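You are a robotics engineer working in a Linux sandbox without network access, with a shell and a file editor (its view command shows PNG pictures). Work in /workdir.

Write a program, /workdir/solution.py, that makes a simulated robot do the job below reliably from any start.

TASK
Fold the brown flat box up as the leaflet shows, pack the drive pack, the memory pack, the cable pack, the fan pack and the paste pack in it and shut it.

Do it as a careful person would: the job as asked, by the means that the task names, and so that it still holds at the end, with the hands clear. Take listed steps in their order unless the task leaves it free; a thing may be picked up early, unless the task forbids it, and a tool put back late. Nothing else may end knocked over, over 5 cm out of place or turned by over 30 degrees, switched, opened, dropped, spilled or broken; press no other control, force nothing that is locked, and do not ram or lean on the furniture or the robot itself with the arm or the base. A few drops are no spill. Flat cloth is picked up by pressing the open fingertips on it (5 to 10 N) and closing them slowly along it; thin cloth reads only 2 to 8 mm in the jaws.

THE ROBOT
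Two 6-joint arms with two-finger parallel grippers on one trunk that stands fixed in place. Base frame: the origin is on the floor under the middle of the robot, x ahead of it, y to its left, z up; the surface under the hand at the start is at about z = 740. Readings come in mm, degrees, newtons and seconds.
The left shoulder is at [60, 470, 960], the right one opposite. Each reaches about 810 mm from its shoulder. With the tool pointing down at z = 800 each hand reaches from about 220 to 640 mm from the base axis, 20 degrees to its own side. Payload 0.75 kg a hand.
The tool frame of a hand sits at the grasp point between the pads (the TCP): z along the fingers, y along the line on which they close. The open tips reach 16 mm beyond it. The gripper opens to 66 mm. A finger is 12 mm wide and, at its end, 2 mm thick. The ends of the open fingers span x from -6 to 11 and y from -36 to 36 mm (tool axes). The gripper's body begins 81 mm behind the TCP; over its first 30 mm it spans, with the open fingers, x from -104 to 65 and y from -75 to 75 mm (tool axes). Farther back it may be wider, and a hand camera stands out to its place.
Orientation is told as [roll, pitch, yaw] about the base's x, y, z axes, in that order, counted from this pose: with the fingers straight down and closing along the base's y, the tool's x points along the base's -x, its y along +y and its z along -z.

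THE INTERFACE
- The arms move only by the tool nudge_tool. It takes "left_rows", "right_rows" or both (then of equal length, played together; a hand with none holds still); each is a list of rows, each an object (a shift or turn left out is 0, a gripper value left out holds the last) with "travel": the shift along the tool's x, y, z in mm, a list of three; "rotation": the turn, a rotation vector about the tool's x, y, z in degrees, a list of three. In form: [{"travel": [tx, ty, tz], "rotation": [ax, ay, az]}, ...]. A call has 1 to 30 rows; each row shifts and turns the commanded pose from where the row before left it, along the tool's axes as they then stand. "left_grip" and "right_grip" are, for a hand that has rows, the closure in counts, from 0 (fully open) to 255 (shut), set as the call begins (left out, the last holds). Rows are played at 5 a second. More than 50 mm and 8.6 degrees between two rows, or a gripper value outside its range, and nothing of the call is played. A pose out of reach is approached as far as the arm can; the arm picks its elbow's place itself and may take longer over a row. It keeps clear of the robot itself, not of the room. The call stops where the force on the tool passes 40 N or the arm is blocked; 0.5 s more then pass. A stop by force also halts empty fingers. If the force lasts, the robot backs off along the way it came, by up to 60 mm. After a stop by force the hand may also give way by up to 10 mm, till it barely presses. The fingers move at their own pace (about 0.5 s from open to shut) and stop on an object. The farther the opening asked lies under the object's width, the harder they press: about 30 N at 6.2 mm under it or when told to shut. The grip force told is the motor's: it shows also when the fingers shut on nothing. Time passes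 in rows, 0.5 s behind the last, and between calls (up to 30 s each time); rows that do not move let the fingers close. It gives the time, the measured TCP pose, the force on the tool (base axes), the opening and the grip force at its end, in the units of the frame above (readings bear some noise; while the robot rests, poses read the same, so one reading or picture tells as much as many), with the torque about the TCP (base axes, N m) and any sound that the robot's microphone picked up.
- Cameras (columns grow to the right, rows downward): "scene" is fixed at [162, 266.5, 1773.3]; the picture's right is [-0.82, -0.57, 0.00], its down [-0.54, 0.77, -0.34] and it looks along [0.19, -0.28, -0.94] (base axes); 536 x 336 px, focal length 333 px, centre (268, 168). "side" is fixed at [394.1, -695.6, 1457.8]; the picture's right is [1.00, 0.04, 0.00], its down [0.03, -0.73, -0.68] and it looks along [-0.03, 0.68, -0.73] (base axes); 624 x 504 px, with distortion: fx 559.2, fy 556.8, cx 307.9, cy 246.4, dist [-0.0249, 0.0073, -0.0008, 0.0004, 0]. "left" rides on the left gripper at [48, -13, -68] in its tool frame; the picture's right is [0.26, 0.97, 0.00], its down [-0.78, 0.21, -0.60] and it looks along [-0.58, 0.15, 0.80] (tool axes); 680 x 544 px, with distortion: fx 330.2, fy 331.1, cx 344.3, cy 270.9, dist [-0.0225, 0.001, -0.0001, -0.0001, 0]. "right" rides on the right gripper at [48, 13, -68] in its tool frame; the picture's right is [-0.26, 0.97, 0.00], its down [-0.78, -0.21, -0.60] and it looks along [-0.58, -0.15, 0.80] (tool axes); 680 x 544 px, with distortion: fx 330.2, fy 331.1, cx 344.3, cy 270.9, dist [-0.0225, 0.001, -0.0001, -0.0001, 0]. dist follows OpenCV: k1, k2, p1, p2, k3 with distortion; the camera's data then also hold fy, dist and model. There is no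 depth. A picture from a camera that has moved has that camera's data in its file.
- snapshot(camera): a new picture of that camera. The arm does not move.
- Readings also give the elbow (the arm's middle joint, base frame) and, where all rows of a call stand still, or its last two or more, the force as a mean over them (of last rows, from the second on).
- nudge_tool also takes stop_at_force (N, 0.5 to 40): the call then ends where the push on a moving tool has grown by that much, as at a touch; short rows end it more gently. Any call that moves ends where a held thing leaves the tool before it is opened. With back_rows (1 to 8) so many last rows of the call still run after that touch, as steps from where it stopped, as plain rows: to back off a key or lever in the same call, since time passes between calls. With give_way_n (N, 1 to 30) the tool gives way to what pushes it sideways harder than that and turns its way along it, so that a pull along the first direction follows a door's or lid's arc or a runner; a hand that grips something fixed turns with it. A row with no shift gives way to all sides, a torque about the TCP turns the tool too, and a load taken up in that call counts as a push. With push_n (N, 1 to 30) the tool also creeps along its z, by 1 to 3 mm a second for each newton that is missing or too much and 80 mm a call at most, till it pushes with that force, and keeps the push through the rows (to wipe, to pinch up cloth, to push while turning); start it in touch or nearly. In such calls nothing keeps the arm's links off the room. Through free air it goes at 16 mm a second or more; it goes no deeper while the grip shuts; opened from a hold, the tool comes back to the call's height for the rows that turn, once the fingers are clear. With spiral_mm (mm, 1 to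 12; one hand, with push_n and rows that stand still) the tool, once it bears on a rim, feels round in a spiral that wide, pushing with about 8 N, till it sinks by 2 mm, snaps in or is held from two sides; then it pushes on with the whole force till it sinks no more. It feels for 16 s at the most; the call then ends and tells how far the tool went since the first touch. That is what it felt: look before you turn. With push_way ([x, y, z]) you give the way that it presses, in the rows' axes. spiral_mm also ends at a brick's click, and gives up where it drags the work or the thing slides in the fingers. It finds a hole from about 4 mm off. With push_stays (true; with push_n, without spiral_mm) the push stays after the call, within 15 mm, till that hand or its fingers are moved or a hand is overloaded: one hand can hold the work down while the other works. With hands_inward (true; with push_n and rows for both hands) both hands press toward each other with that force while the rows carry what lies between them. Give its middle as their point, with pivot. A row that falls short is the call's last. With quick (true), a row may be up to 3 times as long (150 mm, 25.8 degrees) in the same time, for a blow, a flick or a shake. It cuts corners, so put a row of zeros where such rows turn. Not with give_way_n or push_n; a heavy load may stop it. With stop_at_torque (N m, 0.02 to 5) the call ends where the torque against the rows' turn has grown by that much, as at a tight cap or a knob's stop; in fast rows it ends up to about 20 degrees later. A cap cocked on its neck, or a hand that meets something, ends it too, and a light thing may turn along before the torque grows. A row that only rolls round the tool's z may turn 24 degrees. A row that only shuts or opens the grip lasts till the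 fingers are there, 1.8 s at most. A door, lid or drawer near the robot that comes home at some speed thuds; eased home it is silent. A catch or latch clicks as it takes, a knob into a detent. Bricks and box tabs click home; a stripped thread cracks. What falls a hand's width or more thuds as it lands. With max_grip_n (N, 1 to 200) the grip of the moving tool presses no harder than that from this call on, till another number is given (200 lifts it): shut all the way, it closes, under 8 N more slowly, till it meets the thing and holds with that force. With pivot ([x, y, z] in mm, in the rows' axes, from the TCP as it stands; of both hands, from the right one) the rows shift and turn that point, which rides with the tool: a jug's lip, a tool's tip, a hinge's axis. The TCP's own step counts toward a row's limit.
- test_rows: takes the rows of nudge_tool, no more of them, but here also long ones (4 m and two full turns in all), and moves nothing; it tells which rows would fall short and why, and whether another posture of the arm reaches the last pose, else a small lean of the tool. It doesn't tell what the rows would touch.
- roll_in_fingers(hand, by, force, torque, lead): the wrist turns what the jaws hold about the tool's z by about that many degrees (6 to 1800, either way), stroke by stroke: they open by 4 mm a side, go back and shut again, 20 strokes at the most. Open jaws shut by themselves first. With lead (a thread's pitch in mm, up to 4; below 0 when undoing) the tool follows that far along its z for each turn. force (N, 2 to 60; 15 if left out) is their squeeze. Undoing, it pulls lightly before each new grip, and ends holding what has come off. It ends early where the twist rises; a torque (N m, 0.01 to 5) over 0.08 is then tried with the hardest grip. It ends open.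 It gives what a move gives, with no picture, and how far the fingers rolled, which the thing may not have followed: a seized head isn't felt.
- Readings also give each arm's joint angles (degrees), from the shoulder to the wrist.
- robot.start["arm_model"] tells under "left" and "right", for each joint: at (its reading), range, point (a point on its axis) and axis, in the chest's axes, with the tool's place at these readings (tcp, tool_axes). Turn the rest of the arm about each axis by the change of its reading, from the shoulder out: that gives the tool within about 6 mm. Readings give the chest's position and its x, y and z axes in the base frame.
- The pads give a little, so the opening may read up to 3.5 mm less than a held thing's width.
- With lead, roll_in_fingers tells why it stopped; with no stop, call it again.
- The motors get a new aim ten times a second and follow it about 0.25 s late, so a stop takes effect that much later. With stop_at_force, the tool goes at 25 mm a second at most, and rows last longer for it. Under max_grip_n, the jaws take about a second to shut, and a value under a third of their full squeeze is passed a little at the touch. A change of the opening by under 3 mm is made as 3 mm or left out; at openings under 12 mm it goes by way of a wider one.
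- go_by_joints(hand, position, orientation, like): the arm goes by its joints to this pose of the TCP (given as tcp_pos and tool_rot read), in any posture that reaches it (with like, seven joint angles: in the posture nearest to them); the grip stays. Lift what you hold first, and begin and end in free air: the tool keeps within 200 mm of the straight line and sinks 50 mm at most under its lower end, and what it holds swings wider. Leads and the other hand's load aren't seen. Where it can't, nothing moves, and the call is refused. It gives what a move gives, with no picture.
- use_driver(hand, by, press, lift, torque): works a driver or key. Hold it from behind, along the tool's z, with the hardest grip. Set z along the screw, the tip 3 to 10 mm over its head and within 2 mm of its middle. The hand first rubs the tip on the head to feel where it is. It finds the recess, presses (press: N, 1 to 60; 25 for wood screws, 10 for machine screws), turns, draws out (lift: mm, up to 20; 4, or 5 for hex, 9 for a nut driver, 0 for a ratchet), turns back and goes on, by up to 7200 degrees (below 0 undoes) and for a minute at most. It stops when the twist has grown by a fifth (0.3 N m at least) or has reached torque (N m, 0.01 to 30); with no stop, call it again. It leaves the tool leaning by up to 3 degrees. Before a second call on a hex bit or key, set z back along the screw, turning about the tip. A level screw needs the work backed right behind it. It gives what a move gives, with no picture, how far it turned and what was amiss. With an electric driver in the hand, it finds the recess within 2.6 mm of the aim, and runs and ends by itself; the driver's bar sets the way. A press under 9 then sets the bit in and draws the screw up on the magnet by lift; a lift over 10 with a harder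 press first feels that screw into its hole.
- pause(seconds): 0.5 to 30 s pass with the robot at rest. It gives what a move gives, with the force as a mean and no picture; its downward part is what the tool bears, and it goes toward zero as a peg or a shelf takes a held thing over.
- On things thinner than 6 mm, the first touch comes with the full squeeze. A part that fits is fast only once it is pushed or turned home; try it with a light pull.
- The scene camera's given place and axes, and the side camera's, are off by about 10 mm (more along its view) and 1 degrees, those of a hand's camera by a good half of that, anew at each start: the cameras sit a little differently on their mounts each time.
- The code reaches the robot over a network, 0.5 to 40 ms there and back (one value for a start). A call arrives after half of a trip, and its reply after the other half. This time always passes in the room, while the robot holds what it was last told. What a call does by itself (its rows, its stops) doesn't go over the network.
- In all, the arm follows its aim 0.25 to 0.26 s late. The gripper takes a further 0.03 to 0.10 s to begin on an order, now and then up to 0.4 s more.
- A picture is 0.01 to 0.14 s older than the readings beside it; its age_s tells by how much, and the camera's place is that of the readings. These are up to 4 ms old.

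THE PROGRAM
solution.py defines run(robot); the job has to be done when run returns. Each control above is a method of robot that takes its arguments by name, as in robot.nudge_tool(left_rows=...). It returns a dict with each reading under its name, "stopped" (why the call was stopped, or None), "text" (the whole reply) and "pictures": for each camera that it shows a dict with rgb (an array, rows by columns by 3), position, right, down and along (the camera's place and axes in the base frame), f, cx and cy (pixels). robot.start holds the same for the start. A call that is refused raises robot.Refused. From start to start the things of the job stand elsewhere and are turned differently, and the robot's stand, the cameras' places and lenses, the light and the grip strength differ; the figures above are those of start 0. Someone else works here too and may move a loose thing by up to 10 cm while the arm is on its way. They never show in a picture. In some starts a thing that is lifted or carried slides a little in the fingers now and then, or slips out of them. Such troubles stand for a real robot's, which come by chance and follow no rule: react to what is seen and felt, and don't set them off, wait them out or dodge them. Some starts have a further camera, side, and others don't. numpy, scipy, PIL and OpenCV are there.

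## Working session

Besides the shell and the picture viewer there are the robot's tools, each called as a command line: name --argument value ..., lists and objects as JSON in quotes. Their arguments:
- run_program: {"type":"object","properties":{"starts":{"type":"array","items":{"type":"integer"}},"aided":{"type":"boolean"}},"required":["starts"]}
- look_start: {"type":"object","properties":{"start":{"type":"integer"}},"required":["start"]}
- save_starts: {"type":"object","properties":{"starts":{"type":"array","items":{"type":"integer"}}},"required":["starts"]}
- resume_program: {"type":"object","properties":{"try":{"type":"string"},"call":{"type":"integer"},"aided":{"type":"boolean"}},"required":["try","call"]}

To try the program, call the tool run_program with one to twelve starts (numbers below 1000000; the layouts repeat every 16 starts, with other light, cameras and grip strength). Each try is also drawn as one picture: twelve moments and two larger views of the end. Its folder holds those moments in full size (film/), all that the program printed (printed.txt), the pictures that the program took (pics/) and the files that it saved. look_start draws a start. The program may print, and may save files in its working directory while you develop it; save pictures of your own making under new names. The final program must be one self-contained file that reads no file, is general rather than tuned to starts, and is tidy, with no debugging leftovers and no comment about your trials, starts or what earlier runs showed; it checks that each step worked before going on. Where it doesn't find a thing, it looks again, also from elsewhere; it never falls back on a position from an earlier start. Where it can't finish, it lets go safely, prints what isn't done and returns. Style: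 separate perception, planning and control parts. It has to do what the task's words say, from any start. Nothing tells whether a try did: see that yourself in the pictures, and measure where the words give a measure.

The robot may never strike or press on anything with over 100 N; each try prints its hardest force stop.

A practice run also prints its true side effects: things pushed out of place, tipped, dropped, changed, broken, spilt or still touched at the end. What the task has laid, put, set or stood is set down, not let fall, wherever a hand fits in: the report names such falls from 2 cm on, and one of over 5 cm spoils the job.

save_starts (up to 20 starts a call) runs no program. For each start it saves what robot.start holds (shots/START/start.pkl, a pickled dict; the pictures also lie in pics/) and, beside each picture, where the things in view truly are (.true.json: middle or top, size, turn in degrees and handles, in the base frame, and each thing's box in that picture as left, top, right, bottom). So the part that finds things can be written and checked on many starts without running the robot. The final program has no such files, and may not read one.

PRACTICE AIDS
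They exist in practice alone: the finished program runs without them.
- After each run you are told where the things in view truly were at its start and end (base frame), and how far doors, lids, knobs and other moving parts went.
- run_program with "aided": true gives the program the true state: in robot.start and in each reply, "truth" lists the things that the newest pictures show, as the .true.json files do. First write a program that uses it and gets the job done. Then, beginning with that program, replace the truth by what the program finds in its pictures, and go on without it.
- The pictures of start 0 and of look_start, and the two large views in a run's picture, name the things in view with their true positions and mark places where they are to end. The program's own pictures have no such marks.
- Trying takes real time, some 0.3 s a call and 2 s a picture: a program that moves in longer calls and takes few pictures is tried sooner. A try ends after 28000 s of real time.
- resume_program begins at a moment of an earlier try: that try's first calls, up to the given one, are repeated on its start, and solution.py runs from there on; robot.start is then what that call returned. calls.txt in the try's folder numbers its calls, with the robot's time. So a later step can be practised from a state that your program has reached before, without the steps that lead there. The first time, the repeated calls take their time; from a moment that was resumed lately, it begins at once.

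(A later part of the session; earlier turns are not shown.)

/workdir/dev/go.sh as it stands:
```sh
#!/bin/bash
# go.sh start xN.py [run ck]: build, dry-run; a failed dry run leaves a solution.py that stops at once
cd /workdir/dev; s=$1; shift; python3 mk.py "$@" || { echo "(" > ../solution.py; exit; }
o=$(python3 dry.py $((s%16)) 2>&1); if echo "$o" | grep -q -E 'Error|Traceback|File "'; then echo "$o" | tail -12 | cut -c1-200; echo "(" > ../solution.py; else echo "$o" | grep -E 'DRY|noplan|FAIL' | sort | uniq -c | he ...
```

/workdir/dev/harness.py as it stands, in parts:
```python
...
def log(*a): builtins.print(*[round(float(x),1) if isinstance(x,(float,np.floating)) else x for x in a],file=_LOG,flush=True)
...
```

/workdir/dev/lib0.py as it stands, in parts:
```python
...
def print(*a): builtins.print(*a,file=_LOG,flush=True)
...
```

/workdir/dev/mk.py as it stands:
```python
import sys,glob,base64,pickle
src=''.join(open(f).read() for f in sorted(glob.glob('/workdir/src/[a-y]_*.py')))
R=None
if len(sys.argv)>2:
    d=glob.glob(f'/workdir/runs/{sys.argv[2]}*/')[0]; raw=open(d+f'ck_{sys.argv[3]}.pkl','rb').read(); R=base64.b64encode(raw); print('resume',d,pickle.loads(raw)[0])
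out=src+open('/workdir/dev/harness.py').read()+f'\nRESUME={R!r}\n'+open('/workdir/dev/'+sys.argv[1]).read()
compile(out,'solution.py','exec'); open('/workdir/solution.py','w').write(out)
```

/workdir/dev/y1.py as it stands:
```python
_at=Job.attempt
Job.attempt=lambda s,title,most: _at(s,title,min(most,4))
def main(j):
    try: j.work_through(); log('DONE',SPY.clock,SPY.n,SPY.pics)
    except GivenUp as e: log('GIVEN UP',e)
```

```bash
cd /workdir && cat > /tmp/a.py <<'EOF'
import glob,re,numpy as np
for d in sorted(glob.glob('/workdir/runs/06[0-2]*')):
    out=[];cur=None
    for l in open(d+'/log.txt'):
        m=re.search(r'(gripped|holding) ([\d.]+).*inhand \[(.*)\] tilt (\d+)',l)
        if m:
            v=np.array([float(x) for x in m[3].split()]+[float(m[4])])
            if m[1]=='gripped': cur=[v]; out.append(cur)
            elif cur is not None: cur.append(v)
    print(d[-7:],' '.join(str(np.ptp(c,axis=0).astype(int).tolist()).replace(' ','') for c in out if len(c)>1))
EOF
python3 /tmp/a.py; grep -h "left the tool" runs/06[0-2]*/log.txt | cut -c1-20 | wc -l; grep -h -B1 "left the tool" runs/06[0-2]*/log.txt | grep -v -E "left the tool|^--" | cut -d' ' -f2,3 | sed -E 's/\(.*//' | sort | uniq -c
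```

```text
start16 [2,3,1,1]
start17 [4,3,1,1] [11,1,1,1] [6,2,1,1] [9,4,6,1] [2,6,0,1] [7,5,1,1] [7,3,1,1] [1,7,1,1]
start18 [1,6,1,1] [1,4,1,0]
start19 [1,1,1,1] [5,3,0,1] [5,2,0,1] [1,5,1,1] [3,3,1,1] [5,2,1,0]
start21 [2,3,3,1] [0,2,2,1] [1,2,1,0] [2,0,1,1] [1,4,4,1]
start22 [5,1,0,1] [2,5,1,0] [4,1,1,1] [3,1,3,1] [4,7,3,1] [10,1,2,1] [12,5,0,0] [3,8,2,1]
start24 [1,3,1,0] [3,1,1,0] [1,4,3,2] [4,1,3,1] [1,1,1,1] [1,1,1,1] [5,3,3,1]
start25 [2,3,1,1] [0,1,2,0] [2,6,1,0] [1,2,4,1] [6,4,3,1] [4,1,3,1] [3,5,2,1]
start26 [1,1,1,0] [0,2,4,1] [2,3,8,2] [1,0,1,1] [0,2,0,1] [0,1,5,2]
start27 [2,7,0,1] [2,4,2,1]
start28 [6,9,6,1] [8,5,2,0] [7,19,1,1] [6,20,1,0] [6,10,5,1]
start29 [1,0,0,1] [2,2,0,0] [3,4,0,1] [4,4,1,2] [3,2,1,1] [9,4,2,1] [1,2,1,0] [2,3,4,1]
start30 [1,2,5,1] [0,2,0,0] [1,2,1,1] [0,2,3,2] [2,4,2,1] [2,5,3,13] [1,1,3,1] [2,5,2,1]
start31 [2,6,1,1] [2,11,1,1]
start32 [1,5,1,0] [4,15,1,2]
start34 [1,6,0,2] [1,5,1,1] [0,2,1,1] [5,3,4,1] [3,1,1,1] [1,2,1,1] [1,2,2,0] [3,1,4,1]
start35 [1,1,1,1]
start39 [1,7,1,1] [11,1,1,0] [13,2,0,1] [1,6,5,2] [14,6,3,1] [3,1,1,1] [1,5,1,1] [13,7,1,2]
start40 [1,3,1,0] [3,1,2,1]
start41 [1,3,1,0] [1,2,0,1]
21
     20 roll tip
      1 tuck 4
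```

```bash
cd /workdir && dev/go.sh 5 y1.py; tail -3 /tmp/dry5/log.txt | cut -c1-200
```

```text
built
[509]   ROUTE ['left', 'right'] 3
[513] t=679 SURVEY [418 -70   0] e   back=89 lid=92 flap=87 wing+=91 wing-=91
DONE 679.3 513 163
```

run_program --starts '[42,43,44,45,46,47,48,49,50,51,52,53]' --aided true

```text
start 42: the program ran to its end; ended at 896 s after 602 calls; force stops 0; side effects: none; picture: runs/063_start42/film.png
truly, at the start (base frame, mm): brown flat box middle [450.0, -73.0, 741.0], turned -13.0 degrees; drive pack middle [549.0, 376.0, 748.0], turned -85.0 degrees; brown flat box inside top [450.0, -71.0, 743.0], turned -13.0 degrees; memory pack middle [345.0, 483.0, 748.0], turned 148.0 degrees; cable pack middle [417.0, -312.0, 749.0], turned -65.0 degrees; fan pack middle [313.0, -335.0, 749.0], turned 57.0 degrees; paste pack middle [476.0, 483.0, 749.0], turned -65.0 degrees; brown flat box left lid wing middle [384.0, 172.0, 741.0], turned to 0.0 degrees (shut 90.0, open 0.0); brown flat box left side middle [325.0, -44.0, 741.0], turned to 0.0 degrees (shut 90.0, open 0.0); brown flat box left front ear middle [300.0, -154.0, 741.0], turned to -0.0 degrees (shut 90.0, open 0.0); brown flat box left back ear middle [350.0, 65.0, 741.0], turned to 0.0 degrees (shut 90.0, open 0.0); brown flat box lid middle [498.0, 143.0, 741.0], turned to 0.0 degrees (shut 90.0, open 0.0); brown flat box front wall middle [425.0, -183.0, 741.0], turned to -0.0 degrees (shut 90.0, open 0.0); brown flat box back wall middle [475.0, 38.0, 741.0], turned to -0.0 degrees (shut 90.0, open 0.0); brown flat box wall top middle [418.0, -212.0, 741.0], turned to -0.0 degrees (shut 90.0, open 0.0); brown flat box inner wall middle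 [412.0, -241.0, 741.0], turned to -0.0 degrees (shut 90.0, open 0.0)
truly, at the end (base frame, mm): brown flat box middle [421.0, -84.0, 741.0], turned 2.0 degrees; drive pack middle [421.0, -86.0, 751.0], turned -178.0 degrees; memory pack middle [364.0, -84.0, 751.0], turned -177.0 degrees; cable pack middle [475.0, -75.0, 752.0], turned -179.0 degrees; fan pack middle [369.0, -84.0, 768.0], turned 94.0 degrees; paste pack middle [421.0, -85.0, 769.0], turned -176.0 degrees; brown flat box left lid wing middle [325.0, -83.0, 770.0], turned to 94.4 degrees (shut 90.0, open 0.0); brown flat box left side middle [319.0, -88.0, 768.0], turned to 89.7 degrees (shut 90.0, open 0.0); brown flat box lid middle [420.0, -77.0, 791.0], turned to 94.4 degrees (shut 90.0, open 0.0); brown flat box left back ear middle [345.0, -4.0, 768.0], turned to 91.3 degrees (shut 90.0, open 0.0); brown flat box left front ear middle [352.0, -170.0, 768.0], turned to 89.6 degrees (shut 90.0, open 0.0); brown flat box wall top middle [424.0, -167.0, 795.0], turned to 80.6 degrees (shut 90.0, open 0.0); brown flat box inner wall middle [424.0, -163.0, 770.0], turned to 98.5 degrees (shut 90.0, open 0.0); brown flat box lid flap middle [424.0, -159.0, 766.0], turned to 85.4 degrees (shut 90.0, open 0.0); brown flat box back wall middle [417.0, 4.0, 768.0], turned to 87.9 degrees (shut 90.0, open 0.0); brown flat box front wall middle [424.0, -171.0, 768.0], turned to 89.5 degrees (shut 90.0, open 0.0)
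truly, parts that move: brown flat box left lid wing turns from 90 (shut) to 0 (open) degrees: 0 at the start, 0 to 161.4 on the way, 94.4 at the end; brown flat box left side turns from 90 (shut) to 0 (open) degrees: 0 at the start, 0 to 158.4 on the way, 89.7 at the end; brown flat box left front ear turns from 90 (shut) to 0 (open) degrees: -0 at the start, -70.2 to 152.2 on the way, 89.6 at the end; brown flat box left back ear turns from 90 (shut) to 0 (open) degrees: 0 at the start, -70.1 to 166 on the way, 91.3 at the end; brown flat box lid turns from 90 (shut) to 0 (open) degrees: 0 at the start, -3 to 94.4 on the way, 94.4 at the end; brown flat box front wall turns from 90 (shut) to 0 (open) degrees: -0 at the start, -0 to 90.5 on the way, 89.5 at the end; brown flat box back wall turns from 90 (shut) to 0 (open) degrees: -0 at the start, -0 to 90.6 on the way, 87.9 at the end; brown flat box wall top turns from 90 (shut) to 0 (open) degrees: -0 at the start, -0 to 97.8 on the way, 80.6 at the end

start 43: the program ran to its end; ended at 910 s after 604 calls; force stops 0; side effects: none; picture: runs/063_start43/film.png
truly, at the start (base frame, mm): brown flat box middle [455.0, -154.0, 741.0], turned -4.0 degrees; drive pack middle [473.0, 266.0, 748.0], turned 30.0 degrees; brown flat box inside top [455.0, -152.0, 743.0], turned -4.0 degrees; memory pack middle [289.0, 230.0, 748.0], turned 35.0 degrees; cable pack middle [426.0, -483.0, 749.0], turned 119.0 degrees; fan pack middle [308.0, -436.0, 749.0], turned -84.0 degrees; paste pack middle [448.0, 412.0, 749.0], turned 78.0 degrees; brown flat box inner wall middle [444.0, -326.0, 741.0], turned to -0.0 degrees (shut 90.0, open 0.0); brown flat box wall top middle [446.0, -297.0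, 741.0], turned to -0.0 degrees (shut 90.0, open 0.0); brown flat box front wall middle [448.0, -267.0, 741.0], turned to -0.0 degrees (shut 90.0, open 0.0); brown flat box right front ear middle [576.0, -275.0, 741.0], turned to -0.0 degrees (shut 90.0, open 0.0); brown flat box left front ear middle [320.0, -258.0, 741.0], turned to -0.0 degrees (shut 90.0, open 0.0); brown flat box left lid wing middle [353.0, 78.0, 741.0], turned to 0.0 degrees (shut 90.0, open 0.0); brown flat box right side middle [583.0, -163.0, 741.0], turned to 0.0 degrees (shut 90.0, open 0.0); brown flat box left side middle [327.0, -146.0, 741.0], turned to 0.0 degrees (shut 90.0, open 0.0); brown flat box left back ear middle [335.0, -33.0, 741.0], turned to 0.0 degrees (shut 90.0, open 0.0)
truly, at the end (base frame, mm): brown flat box middle [424.0, -85.0, 741.0], turned 1.0 degrees; drive pack middle [424.0, -89.0, 751.0], turned -1.0 degrees; brown flat box inside top [424.0, -84.0, 743.0], turned 1.0 degrees; memory pack middle [369.0, -89.0, 751.0], turned -179.0 degrees; cable pack middle [479.0, -87.0, 752.0], turned 180.0 degrees; fan pack middle [371.0, -87.0, 768.0], turned -88.0 degrees; paste pack middle [422.0, -86.0, 769.0], turned -179.0 degrees; brown flat box left lid wing middle [328.0, -83.0, 770.0], turned to 93.7 degrees (shut 90.0, open 0.0); brown flat box left side middle [322.0, -87.0, 768.0], turned to 89.7 degrees (shut 90.0, open 0.0); brown flat box lid middle [424.0, -78.0, 791.0], turned to 94.4 degrees (shut 90.0, open 0.0); brown flat box left back ear middle [350.0, -4.0, 768.0], turned to 91.3 degrees (shut 90.0, open 0.0); brown flat box left front ear middle [353.0, -170.0, 768.0], turned to 89.6 degrees (shut 90.0, open 0.0); brown flat box wall top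 middle [425.0, -169.0, 795.0], turned to 80.5 degrees (shut 90.0, open 0.0); brown flat box inner wall middle [425.0, -165.0, 770.0], turned to 98.6 degrees (shut 90.0, open 0.0); brown flat box back wall middle [422.0, 2.0, 768.0], turned to 87.9 degrees (shut 90.0, open 0.0); brown flat box lid flap middle [425.0, -161.0, 766.0], turned to 85.4 degrees (shut 90.0, open 0.0)
truly, parts that move: brown flat box inner wall turns from 90 (shut) to 0 (open) degrees: -0 at the start, -0 to 110.4 on the way, 98.6 at the end; brown flat box wall top turns from 90 (shut) to 0 (open) degrees: -0 at the start, -0 to 97.4 on the way, 80.5 at the end; brown flat box front wall turns from 90 (shut) to 0 (open) degrees: -0 at the start, -0 to 90.6 on the way, 89.5 at the end; brown flat box right front ear turns from 90 (shut) to 0 (open) degrees: -0 at the start, -73.2 to 158.4 on the way, 89.6 at the end; brown flat box left front ear turns from 90 (shut) to 0 (open) degrees: -0 at the start, -32.6 to 149.8 on the way, 89.6 at the end; brown flat box left lid wing turns from 90 (shut) to 0 (open) degrees: 0 at the start, 0 to 160.1 on the way, 93.7 at the end; brown flat box right side turns from 90 (shut) to 0 (open) degrees: 0 at the start, 0 to 159.4 on the way, 89.5 at the end; brown flat box left side turns from 90 (shut) to 0 (open) degrees: 0 at the start, 0 to 148.1 on the way, 89.7 at the end

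start 44: the program ran to its end; ended at 952 s after 637 calls; force stops 0; side effects: none; picture: runs/063_start44/film.png
truly, at the start (base frame, mm): brown flat box middle [444.0, -90.0, 741.0], turned 2.0 degrees; drive pack middle [395.0, 388.0, 748.0], turned -70.0 degrees; brown flat box inside top [444.0, -89.0, 743.0], turned 2.0 degrees; memory pack middle [558.0, 321.0, 748.0], turned 99.0 degrees; cable pack middle [494.0, -427.0, 749.0], turned 166.0 degrees; fan pack middle [357.0, -381.0, 749.0], turned -12.0 degrees; paste pack middle [448.0, 538.0, 749.0], turned -42.0 degrees; brown flat box left front ear middle [321.0, -208.0, 741.0], turned to -0.0 degrees (shut 90.0, open 0.0); brown flat box front wall middle [449.0, -204.0, 741.0], turned to -0.0 degrees (shut 90.0, open 0.0); brown flat box left side middle [316.0, -96.0, 741.0], turned to 0.0 degrees (shut 90.0, open 0.0); brown flat box wall top middle [450.0, -234.0, 741.0], turned to -0.0 degrees (shut 90.0, open 0.0); brown flat box inner wall middle [451.0, -263.0, 741.0], turned to -0.0 degrees (shut 90.0, open 0.0); brown flat box left back ear middle [312.0, 17.0, 741.0], turned to 0.0 degrees (shut 90.0, open 0.0); brown flat box back wall middle [440.0, 23.0, 741.0], turned to -0.0 degrees (shut 90.0, open 0.0); brown flat box right front ear middle [576.0, -198.0, 741.0], turned to -0.0 degrees (shut 90.0, open 0.0); brown flat box left lid wing middle [318.0, 129.0, 741.0], turned to 0.0 degrees (shut 90.0, open 0.0)
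truly, at the end (base frame, mm): brown flat box middle [409.0, -55.0, 741.0], turned 5.0 degrees; drive pack middle [401.0, -58.0, 751.0], turned -171.0 degrees; brown flat box inside top [409.0, -54.0, 743.0], turned 5.0 degrees; memory pack middle [353.0, -58.0, 751.0], turned -175.0 degrees; cable pack middle [462.0, -49.0, 752.0], turned 4.0 degrees; fan pack middle [359.0, -55.0, 769.0], turned -175.0 degrees; paste pack middle [412.0, -53.0, 769.0], turned -173.0 degrees; brown flat box left lid wing middle [314.0, -61.0, 771.0], turned to 95.0 degrees (shut 90.0, open 0.0); brown flat box left side middle [308.0, -65.0, 768.0], turned to 89.8 degrees (shut 90.0, open 0.0); brown flat box lid middle [409.0, -49.0, 792.0], turned to 93.6 degrees (shut 90.0, open 0.0); brown flat box left back ear middle [330.0, 18.0, 768.0], turned to 95.8 degrees (shut 90.0, open 0.0); brown flat box left front ear middle [345.0, -145.0, 768.0], turned to 89.6 degrees (shut 90.0, open 0.0); brown flat box wall top middle [417.0, -139.0, 795.0], turned to 82.2 degrees (shut 90.0, open 0.0); brown flat box inner wall middle [417.0, -135.0, 769.0], turned to 97.0 degrees (shut 90.0, open 0.0); brown flat box lid flap middle [416.0, -131.0, 767.0], turned to 86.4 degrees (shut 90.0, open 0.0); brown flat box back wall middle [401.0, 32.0, 768.0], turned to 88.4 degrees (shut 90.0, open 0.0)
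truly, parts that move: brown flat box left front ear turns from 90 (shut) to 0 (open) degrees: -0 at the start, -61.4 to 149.3 on the way, 89.6 at the end; brown flat box front wall turns from 90 (shut) to 0 (open) degrees: -0 at the start, -0 to 90.5 on the way, 89.5 at the end; brown flat box left side turns from 90 (shut) to 0 (open) degrees: 0 at the start, 0 to 155.7 on the way, 89.8 at the end; brown flat box wall top turns from 90 (shut) to 0 (open) degrees: -0 at the start, -0 to 97.9 on the way, 82.2 at the end; brown flat box inner wall turns from 90 (shut) to 0 (open) degrees: -0 at the start, -0 to 110.6 on the way, 97 at the end; brown flat box left back ear turns from 90 (shut) to 0 (open) degrees: 0 at the start, -61.4 to 164.1 on the way, 95.8 at the end; brown flat box back wall turns from 90 (shut) to 0 (open) degrees: -0 at the start, -0 to 90.6 on the way, 88.4 at the end; brown flat box right front ear turns from 90 (shut) to 0 (open) degrees: -0 at the start, -58.3 to 152.8 on the way, 89.7 at the end

start 45: the program ran to its end; ended at 695 s after 463 calls; force stops 1, the hardest at 48 N; side effects: none; picture: runs/063_start45/film.png
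truly, at the start (base frame, mm): brown flat box middle [369.0, -12.0, 741.0], turned 15.0 degrees; drive pack middle [549.0, 269.0, 748.0], turned 71.0 degrees; brown flat box inside top [368.0, -11.0, 743.0], turned 15.0 degrees; memory pack middle [262.0, 401.0, 748.0], turned -110.0 degrees; cable pack middle [526.0, -467.0, 749.0], turned 130.0 degrees; fan pack middle [375.0, -380.0, 749.0], turned 14.0 degrees; paste pack middle [463.0, 424.0, 749.0], turned -145.0 degrees; brown flat box left front ear middle [274.0, -154.0, 741.0], turned to -0.0 degrees (shut 90.0, open 0.0); brown flat box front wall middle [398.0, -122.0, 741.0], turned to -0.0 degrees (shut 90.0, open 0.0); brown flat box wall top middle [406.0, -151.0, 741.0], turned to -0.0 degrees (shut 90.0, open 0.0); brown flat box inner wall middle [413.0, -179.0, 741.0], turned to -0.0 degrees (shut 90.0, open 0.0); brown flat box left side middle [245.0, -45.0, 741.0], turned to 0.0 degrees (shut 90.0, open 0.0); brown flat box lid middle [311.0, 202.0, 741.0], turned to 0.0 degrees (shut 90.0, open 0.0); brown flat box back wall middle [339.0, 97.0, 741.0], turned to -0.0 degrees (shut 90.0, open 0.0); brown flat box left lid wing middle [197.0, 174.0, 741.0], turned to 0.0 degrees (shut 90.0, open 0.0); brown flat box right lid wing middle [424.0, 235.0, 741.0], turned to 0.0 degrees (shut 90.0, open 0.0)
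truly, at the end (base frame, mm): brown flat box middle [421.0, -18.0, 741.0], turned 7.0 degrees; drive pack middle [625.0, 326.0, 748.0], turned 75.0 degrees; brown flat box inside top [420.0, -17.0, 743.0], turned 7.0 degrees; memory pack middle [325.0, 475.0, 748.0], turned -88.0 degrees; cable pack middle [526.0, -467.0, 749.0], turned 130.0 degrees; fan pack middle [375.0, -380.0, 749.0], turned 14.0 degrees; paste pack middle [449.0, 500.0, 749.0], turned -86.0 degrees; brown flat box left front ear middle [358.0, -112.0, 770.0], turned to 87.1 degrees (shut 90.0, open 0.0); brown flat box left back ear middle [337.0, 51.0, 770.0], turned to 97.2 degrees (shut 90.0, open 0.0); brown flat box inner wall middle [433.0, -116.0, 797.0], turned to 76.1 degrees (shut 90.0, open 0.0); brown flat box wall top middle [436.0, -140.0, 785.0], turned to 34.0 degrees (shut 90.0, open 0.0); brown flat box left lid wing middle [276.0, 190.0, 743.0], turned to 1.1 degrees (shut 90.0, open 0.0); brown flat box left side middle [318.0, -31.0, 768.0], turned to 86.4 degrees (shut 90.0, open 0.0); brown flat box back wall middle [406.0, 94.0, 742.0], turned to 1.2 degrees (shut 90.0, open 0.0); brown flat box front wall middle [434.0, -122.0, 761.0], turned to 48.2 degrees (shut 90.0, open 0.0); brown flat box lid middle [393.0, 201.0, 742.0], turned to -1.6 degrees (shut 90.0, open 0.0)
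truly, parts that move: brown flat box left front ear turns from 90 (shut) to 0 (open) degrees: -0 at the start, -71.1 to 150.8 on the way, 87.1 at the end; brown flat box front wall turns from 90 (shut) to 0 (open) degrees: -0 at the start, -0 to 90.7 on the way, 48.2 at the end; brown flat box wall top turns from 90 (shut) to 0 (open) degrees: -0 at the start, -0.1 to 60.5 on the way, 34 at the end; brown flat box inner wall turns from 90 (shut) to 0 (open) degrees: -0 at the start, -0 to 131 on the way, 76.1 at the end; brown flat box left side turns from 90 (shut) to 0 (open) degrees: 0 at the start, 0 to 158.7 on the way, 86.4 at the end; brown flat box lid turns from 90 (shut) to 0 (open) degrees: 0 at the start, -1.8 to 0 on the way, -1.6 at the end; brown flat box back wall turns from 90 (shut) to 0 (open) degrees: -0 at the start, -0 to 15.4 on the way, 1.2 at the end; brown flat box left lid wing turns from 90 (shut) to 0 (open) degrees: 0 at the start, 0 to 1.1 on the way, 1.1 at the end

start 46: the program ran to its end; ended at 990 s after 647 calls; force stops 0; side effects: none; picture: runs/063_start46/film.png
truly, at the start (base frame, mm): brown flat box middle [424.0, -179.0, 741.0], turned 7.0 degrees; drive pack middle [555.0, 237.0, 748.0], turned 166.0 degrees; brown flat box inside top [424.0, -178.0, 743.0], turned 7.0 degrees; memory pack middle [425.0, 242.0, 748.0], turned -132.0 degrees; cable pack middle [678.0, -376.0, 749.0], turned -105.0 degrees; fan pack middle [430.0, -530.0, 749.0], turned 98.0 degrees; paste pack middle [465.0, 352.0, 749.0], turned -80.0 degrees; brown flat box front wall middle [437.0, -292.0, 741.0], turned to -0.0 degrees (shut 90.0, open 0.0); brown flat box left side middle [297.0, -194.0, 741.0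], turned to 0.0 degrees (shut 90.0, open 0.0); brown flat box wall top middle [441.0, -321.0, 741.0], turned to -0.0 degrees (shut 90.0, open 0.0); brown flat box lid flap middle [387.0, 143.0, 741.0], turned to 0.0 degrees (shut 90.0, open 0.0); brown flat box left front ear middle [310.0, -306.0, 741.0], turned to -0.0 degrees (shut 90.0, open 0.0); brown flat box back wall middle [411.0, -67.0, 741.0], turned to -0.0 degrees (shut 90.0, open 0.0); brown flat box inner wall middle [444.0, -351.0, 741.0], turned to -0.0 degrees (shut 90.0, open 0.0); brown flat box left lid wing middle [281.0, 30.0, 741.0], turned to 0.0 degrees (shut 90.0, open 0.0); brown flat box right side middle [552.0, -164.0, 741.0], turned to 0.0 degrees (shut 90.0, open 0.0)
truly, at the end (base frame, mm): brown flat box middle [425.0, -83.0, 741.0], turned 3.0 degrees; drive pack middle [416.0, -85.0, 751.0], turned -172.0 degrees; brown flat box inside top [425.0, -81.0, 743.0], turned 3.0 degrees; memory pack middle [368.0, -90.0, 751.0], turned 3.0 degrees; cable pack middle [478.0, -80.0, 752.0], turned 2.0 degrees; fan pack middle [374.0, -86.0, 769.0], turned 93.0 degrees; paste pack middle [426.0, -82.0, 769.0], turned -178.0 degrees; brown flat box left lid wing middle [330.0, -84.0, 771.0], turned to 97.3 degrees (shut 90.0, open 0.0); brown flat box left side middle [323.0, -89.0, 768.0], turned to 89.8 degrees (shut 90.0, open 0.0); brown flat box lid middle [424.0, -76.0, 791.0], turned to 94.3 degrees (shut 90.0, open 0.0); brown flat box left back ear middle [348.0, -5.0, 768.0], turned to 92.4 degrees (shut 90.0, open 0.0); brown flat box left front ear middle [357.0, -170.0, 768.0], turned to 89.6 degrees (shut 90.0, open 0.0); brown flat box wall top middle [430.0, -166.0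, 795.0], turned to 81.0 degrees (shut 90.0, open 0.0); brown flat box back wall middle [420.0, 4.0, 768.0], turned to 88.0 degrees (shut 90.0, open 0.0); brown flat box inner wall middle [429.0, -163.0, 770.0], turned to 98.2 degrees (shut 90.0, open 0.0); brown flat box lid flap middle [429.0, -158.0, 766.0], turned to 85.5 degrees (shut 90.0, open 0.0)
truly, parts that move: brown flat box front wall turns from 90 (shut) to 0 (open) degrees: -0 at the start, -0 to 90.5 on the way, 89.5 at the end; brown flat box left side turns from 90 (shut) to 0 (open) degrees: 0 at the start, 0 to 137.2 on the way, 89.8 at the end; brown flat box wall top turns from 90 (shut) to 0 (open) degrees: -0 at the start, -0.1 to 97 on the way, 81 at the end; brown flat box lid flap turns from 90 (shut) to 0 (open) degrees: 0 at the start, 0 to 105 on the way, 85.5 at the end; brown flat box left front ear turns from 90 (shut) to 0 (open) degrees: -0 at the start, -5.4 to 148.4 on the way, 89.6 at the end; brown flat box back wall turns from 90 (shut) to 0 (open) degrees: -0 at the start, -0 to 90.6 on the way, 88 at the end; brown flat box inner wall turns from 90 (shut) to 0 (open) degrees: -0 at the start, -0 to 110.1 on the way, 98.2 at the end; brown flat box left lid wing turns from 90 (shut) to 0 (open) degrees: 0 at the start, 0 to 166.1 on the way, 97.3 at the end

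start 47: the program ran to its end; ended at 984 s after 640 calls; force stops 1, the hardest at 40 N; side effects: none; picture: runs/063_start47/film.png
truly, at the start (base frame, mm): brown flat box middle [389.0, -100.0, 741.0], turned -1.0 degrees; drive pack middle [450.0, 342.0, 748.0], turned -125.0 degrees; brown flat box inside top [389.0, -98.0, 743.0], turned -1.0 degrees; memory pack middle [512.0, 554.0, 748.0], turned -124.0 degrees; cable pack middle [561.0, -376.0, 749.0], turned -34.0 degrees; fan pack middle [298.0, -350.0, 749.0], turned -119.0 degrees; paste pack middle [466.0, 464.0, 749.0], turned -94.0 degrees; brown flat box lid flap middle [397.0, 225.0, 741.0], turned to 0.0 degrees (shut 90.0, open 0.0); brown flat box lid middle [394.0, 121.0, 741.0], turned to 0.0 degrees (shut 90.0, open 0.0); brown flat box left lid wing middle [277.0, 128.0, 741.0], turned to 0.0 degrees (shut 90.0, open 0.0); brown flat box left side middle [261.0, -97.0, 741.0], turned to 0.0 degrees (shut 90.0, open 0.0); brown flat box back wall middle [392.0, 14.0, 741.0], turned to -0.0 degrees (shut 90.0, open 0.0); brown flat box left back ear middle [264.0, 16.0, 741.0], turned to 0.0 degrees (shut 90.0, open 0.0); brown flat box right lid wing middle [512.0, 122.0, 741.0], turned to 0.0 degrees (shut 90.0, open 0.0); brown flat box front wall middle [386.0, -213.0, 741.0], turned to -0.0 degrees (shut 90.0, open 0.0); brown flat box left front ear middle [258.0, -209.0, 741.0], turned to -0.0 degrees (shut 90.0, open 0.0)
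truly, at the end (base frame, mm): brown flat box middle [403.0, -22.0, 741.0], turned 6.0 degrees; drive pack middle [402.0, -16.0, 751.0], turned -166.0 degrees; brown flat box inside top [403.0, -21.0, 743.0], turned 6.0 degrees; memory pack middle [348.0, -31.0, 751.0], turned 6.0 degrees; cable pack middle [457.0, -15.0, 752.0], turned -176.0 degrees; fan pack middle [351.0, -23.0, 768.0], turned 7.0 degrees; paste pack middle [405.0, -22.0, 769.0], turned 6.0 degrees; brown flat box left lid wing middle [308.0, -28.0, 770.0], turned to 94.6 degrees (shut 90.0, open 0.0); brown flat box left side middle [302.0, -32.0, 768.0], turned to 89.8 degrees (shut 90.0, open 0.0); brown flat box lid middle [403.0, -16.0, 791.0], turned to 94.0 degrees (shut 90.0, open 0.0); brown flat box left back ear middle [324.0, 51.0, 768.0], turned to 95.1 degrees (shut 90.0, open 0.0); brown flat box left front ear middle [340.0, -112.0, 768.0], turned to 89.6 degrees (shut 90.0, open 0.0); brown flat box wall top middle [412.0, -105.0, 795.0], turned to 81.6 degrees (shut 90.0, open 0.0); brown flat box inner wall middle [411.0, -102.0, 769.0], turned to 97.6 degrees (shut 90.0, open 0.0); brown flat box lid flap middle [411.0, -97.0, 766.0], turned to 85.9 degrees (shut 90.0, open 0.0); brown flat box back wall middle [395.0, 65.0, 768.0], turned to 88.3 degrees (shut 90.0, open 0.0)
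truly, parts that move: brown flat box lid flap turns from 90 (shut) to 0 (open) degrees: 0 at the start, 0 to 108.9 on the way, 85.9 at the end; brown flat box lid turns from 90 (shut) to 0 (open) degrees: 0 at the start, -2.3 to 94 on the way, 94 at the end; brown flat box left lid wing turns from 90 (shut) to 0 (open) degrees: 0 at the start, 0 to 161.6 on the way, 94.6 at the end; brown flat box left side turns from 90 (shut) to 0 (open) degrees: 0 at the start, 0 to 139.3 on the way, 89.8 at the end; brown flat box back wall turns from 90 (shut) to 0 (open) degrees: -0 at the start, -0 to 90.6 on the way, 88.3 at the end; brown flat box left back ear turns from 90 (shut) to 0 (open) degrees: 0 at the start, -57.2 to 162.9 on the way, 95.1 at the end; brown flat box right lid wing turns from 90 (shut) to 0 (open) degrees: 0 at the start, 0 to 170.2 on the way, 99.5 at the end; brown flat box front wall turns from 90 (shut) to 0 (open) degrees: -0 at the start, -0 to 90.5 on the way, 89.5 at the end

start 48: the program ran to its end; ended at 990 s after 630 calls; force stops 0; side effects: none; picture: runs/063_start48/film.png
truly, at the start (base frame, mm): brown flat box middle [399.0, -46.0, 741.0], turned 10.0 degrees; drive pack middle [545.0, 363.0, 748.0], turned 126.0 degrees; brown flat box inside top [399.0, -44.0, 743.0], turned 10.0 degrees; memory pack middle [636.0, 197.0, 748.0], turned 166.0 degrees; cable pack middle [371.0, -332.0, 749.0], turned -174.0 degrees; fan pack middle [598.0, -342.0, 749.0], turned 22.0 degrees; paste pack middle [362.0, 427.0, 749.0], turned -118.0 degrees; brown flat box left side middle [273.0, -67.0, 741.0], turned to 0.0 degrees (shut 90.0, open 0.0); brown flat box left front ear middle [292.0, -178.0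, 741.0], turned to -0.0 degrees (shut 90.0, open 0.0); brown flat box lid middle [362.0, 172.0, 741.0], turned to 0.0 degrees (shut 90.0, open 0.0); brown flat box left lid wing middle [245.0, 156.0, 741.0], turned to 0.0 degrees (shut 90.0, open 0.0); brown flat box left back ear middle [254.0, 44.0, 741.0], turned to 0.0 degrees (shut 90.0, open 0.0); brown flat box lid flap middle [344.0, 274.0, 741.0], turned to 0.0 degrees (shut 90.0, open 0.0); brown flat box front wall middle [418.0, -158.0, 741.0], turned to -0.0 degrees (shut 90.0, open 0.0); brown flat box wall top middle [423.0, -187.0, 741.0], turned to -0.0 degrees (shut 90.0, open 0.0); brown flat box back wall middle [380.0, 66.0, 741.0], turned to -0.0 degrees (shut 90.0, open 0.0)
truly, at the end (base frame, mm): brown flat box middle [417.0, -51.0, 741.0], turned 5.0 degrees; drive pack middle [415.0, -52.0, 751.0], turned 5.0 degrees; brown flat box inside top [417.0, -50.0, 743.0], turned 5.0 degrees; memory pack middle [360.0, -57.0, 751.0], turned -175.0 degrees; cable pack middle [471.0, -49.0, 752.0], turned -176.0 degrees; fan pack middle [367.0, -58.0, 768.0], turned 5.0 degrees; paste pack middle [420.0, -53.0, 769.0], turned 6.0 degrees; brown flat box left lid wing middle [322.0, -56.0, 770.0], turned to 94.5 degrees (shut 90.0, open 0.0); brown flat box left side middle [316.0, -61.0, 768.0], turned to 89.8 degrees (shut 90.0, open 0.0); brown flat box lid middle [417.0, -45.0, 791.0], turned to 94.1 degrees (shut 90.0, open 0.0); brown flat box left back ear middle [338.0, 23.0, 768.0], turned to 93.6 degrees (shut 90.0, open 0.0); brown flat box left front ear middle [353.0, -141.0, 768.0], turned to 89.6 degrees (shut 90.0, open 0.0); brown flat box wall top middle [425.0, -135.0, 795.0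], turned to 83.5 degrees (shut 90.0, open 0.0); brown flat box inner wall middle [425.0, -131.0, 769.0], turned to 95.6 degrees (shut 90.0, open 0.0); brown flat box lid flap middle [424.0, -126.0, 766.0], turned to 85.7 degrees (shut 90.0, open 0.0); brown flat box front wall middle [426.0, -138.0, 768.0], turned to 89.5 degrees (shut 90.0, open 0.0)
truly, parts that move: brown flat box left side turns from 90 (shut) to 0 (open) degrees: 0 at the start, 0 to 158 on the way, 89.8 at the end; brown flat box left front ear turns from 90 (shut) to 0 (open) degrees: -0 at the start, -69 to 148.4 on the way, 89.6 at the end; brown flat box lid turns from 90 (shut) to 0 (open) degrees: 0 at the start, -3.1 to 94.1 on the way, 94.1 at the end; brown flat box left lid wing turns from 90 (shut) to 0 (open) degrees: 0 at the start, 0 to 161.6 on the way, 94.5 at the end; brown flat box left back ear turns from 90 (shut) to 0 (open) degrees: 0 at the start, -69 to 164.2 on the way, 93.6 at the end; brown flat box lid flap turns from 90 (shut) to 0 (open) degrees: 0 at the start, 0 to 105.2 on the way, 85.7 at the end; brown flat box front wall turns from 90 (shut) to 0 (open) degrees: -0 at the start, -0 to 90.5 on the way, 89.5 at the end; brown flat box wall top turns from 90 (shut) to 0 (open) degrees: -0 at the start, -0 to 97.9 on the way, 83.5 at the end

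start 49: the program ran to its end; ended at 986 s after 652 calls; force stops 0; side effects: none; picture: runs/063_start49/film.png
truly, at the start (base frame, mm): brown flat box middle [411.0, -69.0, 741.0], turned -12.0 degrees; drive pack middle [428.0, 339.0, 748.0], turned -74.0 degrees; brown flat box inside top [412.0, -67.0, 743.0], turned -12.0 degrees; memory pack middle [293.0, 329.0, 748.0], turned -3.0 degrees; cable pack middle [481.0, -332.0, 749.0], turned -141.0 degrees; fan pack middle [430.0, -488.0, 749.0], turned 110.0 degrees; paste pack middle [575.0, 380.0, 749.0], turned -101.0 degrees; brown flat box left lid wing middle [343.0, 175.0, 741.0], turned to 0.0 degrees (shut 90.0, open 0.0); brown flat box front wall middle [388.0, -180.0, 741.0], turned to -0.0 degrees (shut 90.0, open 0.0); brown flat box wall top middle [381.0, -209.0, 741.0], turned to -0.0 degrees (shut 90.0, open 0.0); brown flat box inner wall middle [375.0, -238.0, 741.0], turned to -0.0 degrees (shut 90.0, open 0.0); brown flat box lid middle [457.0, 147.0, 741.0], turned to 0.0 degrees (shut 90.0, open 0.0); brown flat box lid flap middle [479.0, 248.0, 741.0], turned to 0.0 degrees (shut 90.0, open 0.0); brown flat box left front ear middle [263.0, -153.0, 741.0], turned to -0.0 degrees (shut 90.0, open 0.0); brown flat box left back ear middle [309.0, 68.0, 741.0], turned to 0.0 degrees (shut 90.0, open 0.0); brown flat box right front ear middle [513.0, -206.0, 741.0], turned to -0.0 degrees (shut 90.0, open 0.0)
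truly, at the end (base frame, mm): brown flat box middle [423.0, -84.0, 741.0], turned 1.0 degrees; drive pack middle [422.0, -80.0, 751.0], turned 0.0 degrees; brown flat box inside top [423.0, -82.0, 743.0], turned 1.0 degrees; memory pack middle [368.0, -85.0, 751.0], turned 1.0 degrees; cable pack middle [480.0, -78.0, 752.0], turned 1.0 degrees; fan pack middle [374.0, -79.0, 768.0], turned 2.0 degrees; paste pack middle [426.0, -78.0, 769.0], turned -179.0 degrees; brown flat box left lid wing middle [328.0, -81.0, 771.0], turned to 95.4 degrees (shut 90.0, open 0.0); brown flat box left side middle [322.0, -85.0, 768.0], turned to 89.8 degrees (shut 90.0, open 0.0); brown flat box lid middle [423.0, -77.0, 791.0], turned to 94.2 degrees (shut 90.0, open 0.0); brown flat box left back ear middle [350.0, -3.0, 768.0], turned to 93.4 degrees (shut 90.0, open 0.0); brown flat box left front ear middle [353.0, -168.0, 768.0], turned to 89.6 degrees (shut 90.0, open 0.0); brown flat box wall top middle [425.0, -167.0, 795.0], turned to 80.3 degrees (shut 90.0, open 0.0); brown flat box back wall middle [422.0, 4.0, 768.0], turned to 88.2 degrees (shut 90.0, open 0.0); brown flat box inner wall middle [425.0, -163.0, 770.0], turned to 98.8 degrees (shut 90.0, open 0.0); brown flat box lid flap middle [425.0, -159.0, 766.0], turned to 85.7 degrees (shut 90.0, open 0.0)
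truly, parts that move: brown flat box left lid wing turns from 90 (shut) to 0 (open) degrees: 0 at the start, 0 to 162.9 on the way, 95.4 at the end; brown flat box front wall turns from 90 (shut) to 0 (open) degrees: -0 at the start, -0.1 to 90.5 on the way, 89.6 at the end; brown flat box wall top turns from 90 (shut) to 0 (open) degrees: -0 at the start, -0 to 96.9 on the way, 80.3 at the end; brown flat box inner wall turns from 90 (shut) to 0 (open) degrees: -0 at the start, -0 to 110.6 on the way, 98.8 at the end; brown flat box lid turns from 90 (shut) to 0 (open) degrees: 0 at the start, -2.5 to 94.2 on the way, 94.2 at the end; brown flat box lid flap turns from 90 (shut) to 0 (open) degrees: 0 at the start, 0 to 106.9 on the way, 85.7 at the end; brown flat box left front ear turns from 90 (shut) to 0 (open) degrees: -0 at the start, -68.7 to 149.7 on the way, 89.6 at the end; brown flat box left back ear turns from 90 (shut) to 0 (open) degrees: 0 at the start, -68.7 to 164.9 on the way, 93.4 at the end

start 50: the program ran to its end; ended at 922 s after 605 calls; force stops 0; side effects: none; picture: runs/063_start50/film.png
truly, at the start (base frame, mm): brown flat box middle [412.0, -15.0, 741.0], turned -6.0 degrees; drive pack middle [643.0, 300.0, 748.0], turned -166.0 degrees; brown flat box inside top [413.0, -13.0, 743.0], turned -6.0 degrees; memory pack middle [615.0, 477.0, 748.0], turned -153.0 degrees; cable pack middle [361.0, -408.0, 749.0], turned 10.0 degrees; fan pack middle [404.0, -291.0, 749.0], turned -44.0 degrees; paste pack middle [498.0, 493.0, 749.0], turned -42.0 degrees; brown flat box left lid wing middle [319.0, 221.0, 741.0], turned to 0.0 degrees (shut 90.0, open 0.0); brown flat box lid middle [436.0,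 205.0, 741.0], turned to 0.0 degrees (shut 90.0, open 0.0); brown flat box left back ear middle [297.0, 111.0, 741.0], turned to 0.0 degrees (shut 90.0, open 0.0); brown flat box lid flap middle [447.0, 308.0, 741.0], turned to 0.0 degrees (shut 90.0, open 0.0); brown flat box back wall middle [424.0, 98.0, 741.0], turned to -0.0 degrees (shut 90.0, open 0.0); brown flat box front wall middle [400.0, -127.0, 741.0], turned to -0.0 degrees (shut 90.0, open 0.0); brown flat box left front ear middle [273.0, -113.0, 741.0], turned to -0.0 degrees (shut 90.0, open 0.0); brown flat box wall top middle [397.0, -157.0, 741.0], turned to -0.0 degrees (shut 90.0, open 0.0); brown flat box left side middle [285.0, -1.0, 741.0], turned to 0.0 degrees (shut 90.0, open 0.0)
truly, at the end (base frame, mm): brown flat box middle [426.0, -81.0, 741.0], turned 2.0 degrees; drive pack middle [424.0, -80.0, 751.0], turned -178.0 degrees; brown flat box inside top [426.0, -79.0, 743.0], turned 2.0 degrees; memory pack middle [369.0, -77.0, 751.0], turned -178.0 degrees; cable pack middle [481.0, -81.0, 752.0], turned 1.0 degrees; fan pack middle [375.0, -79.0, 768.0], turned 2.0 degrees; paste pack middle [428.0, -82.0, 769.0], turned 3.0 degrees; brown flat box left lid wing middle [331.0, -80.0, 771.0], turned to 95.2 degrees (shut 90.0, open 0.0); brown flat box left side middle [325.0, -85.0, 768.0], turned to 89.8 degrees (shut 90.0, open 0.0); brown flat box lid middle [426.0, -74.0, 791.0], turned to 94.2 degrees (shut 90.0, open 0.0); brown flat box left back ear middle [351.0, -2.0, 768.0], turned to 93.5 degrees (shut 90.0, open 0.0); brown flat box left front ear middle [358.0, -167.0, 768.0], turned to 89.6 degrees (shut 90.0, open 0.0); brown flat box wall top middle [430.0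, -164.0, 795.0], turned to 80.8 degrees (shut 90.0, open 0.0); brown flat box inner wall middle [430.0, -160.0, 770.0], turned to 98.3 degrees (shut 90.0, open 0.0); brown flat box back wall middle [423.0, 7.0, 768.0], turned to 88.1 degrees (shut 90.0, open 0.0); brown flat box lid flap middle [429.0, -156.0, 766.0], turned to 85.7 degrees (shut 90.0, open 0.0)
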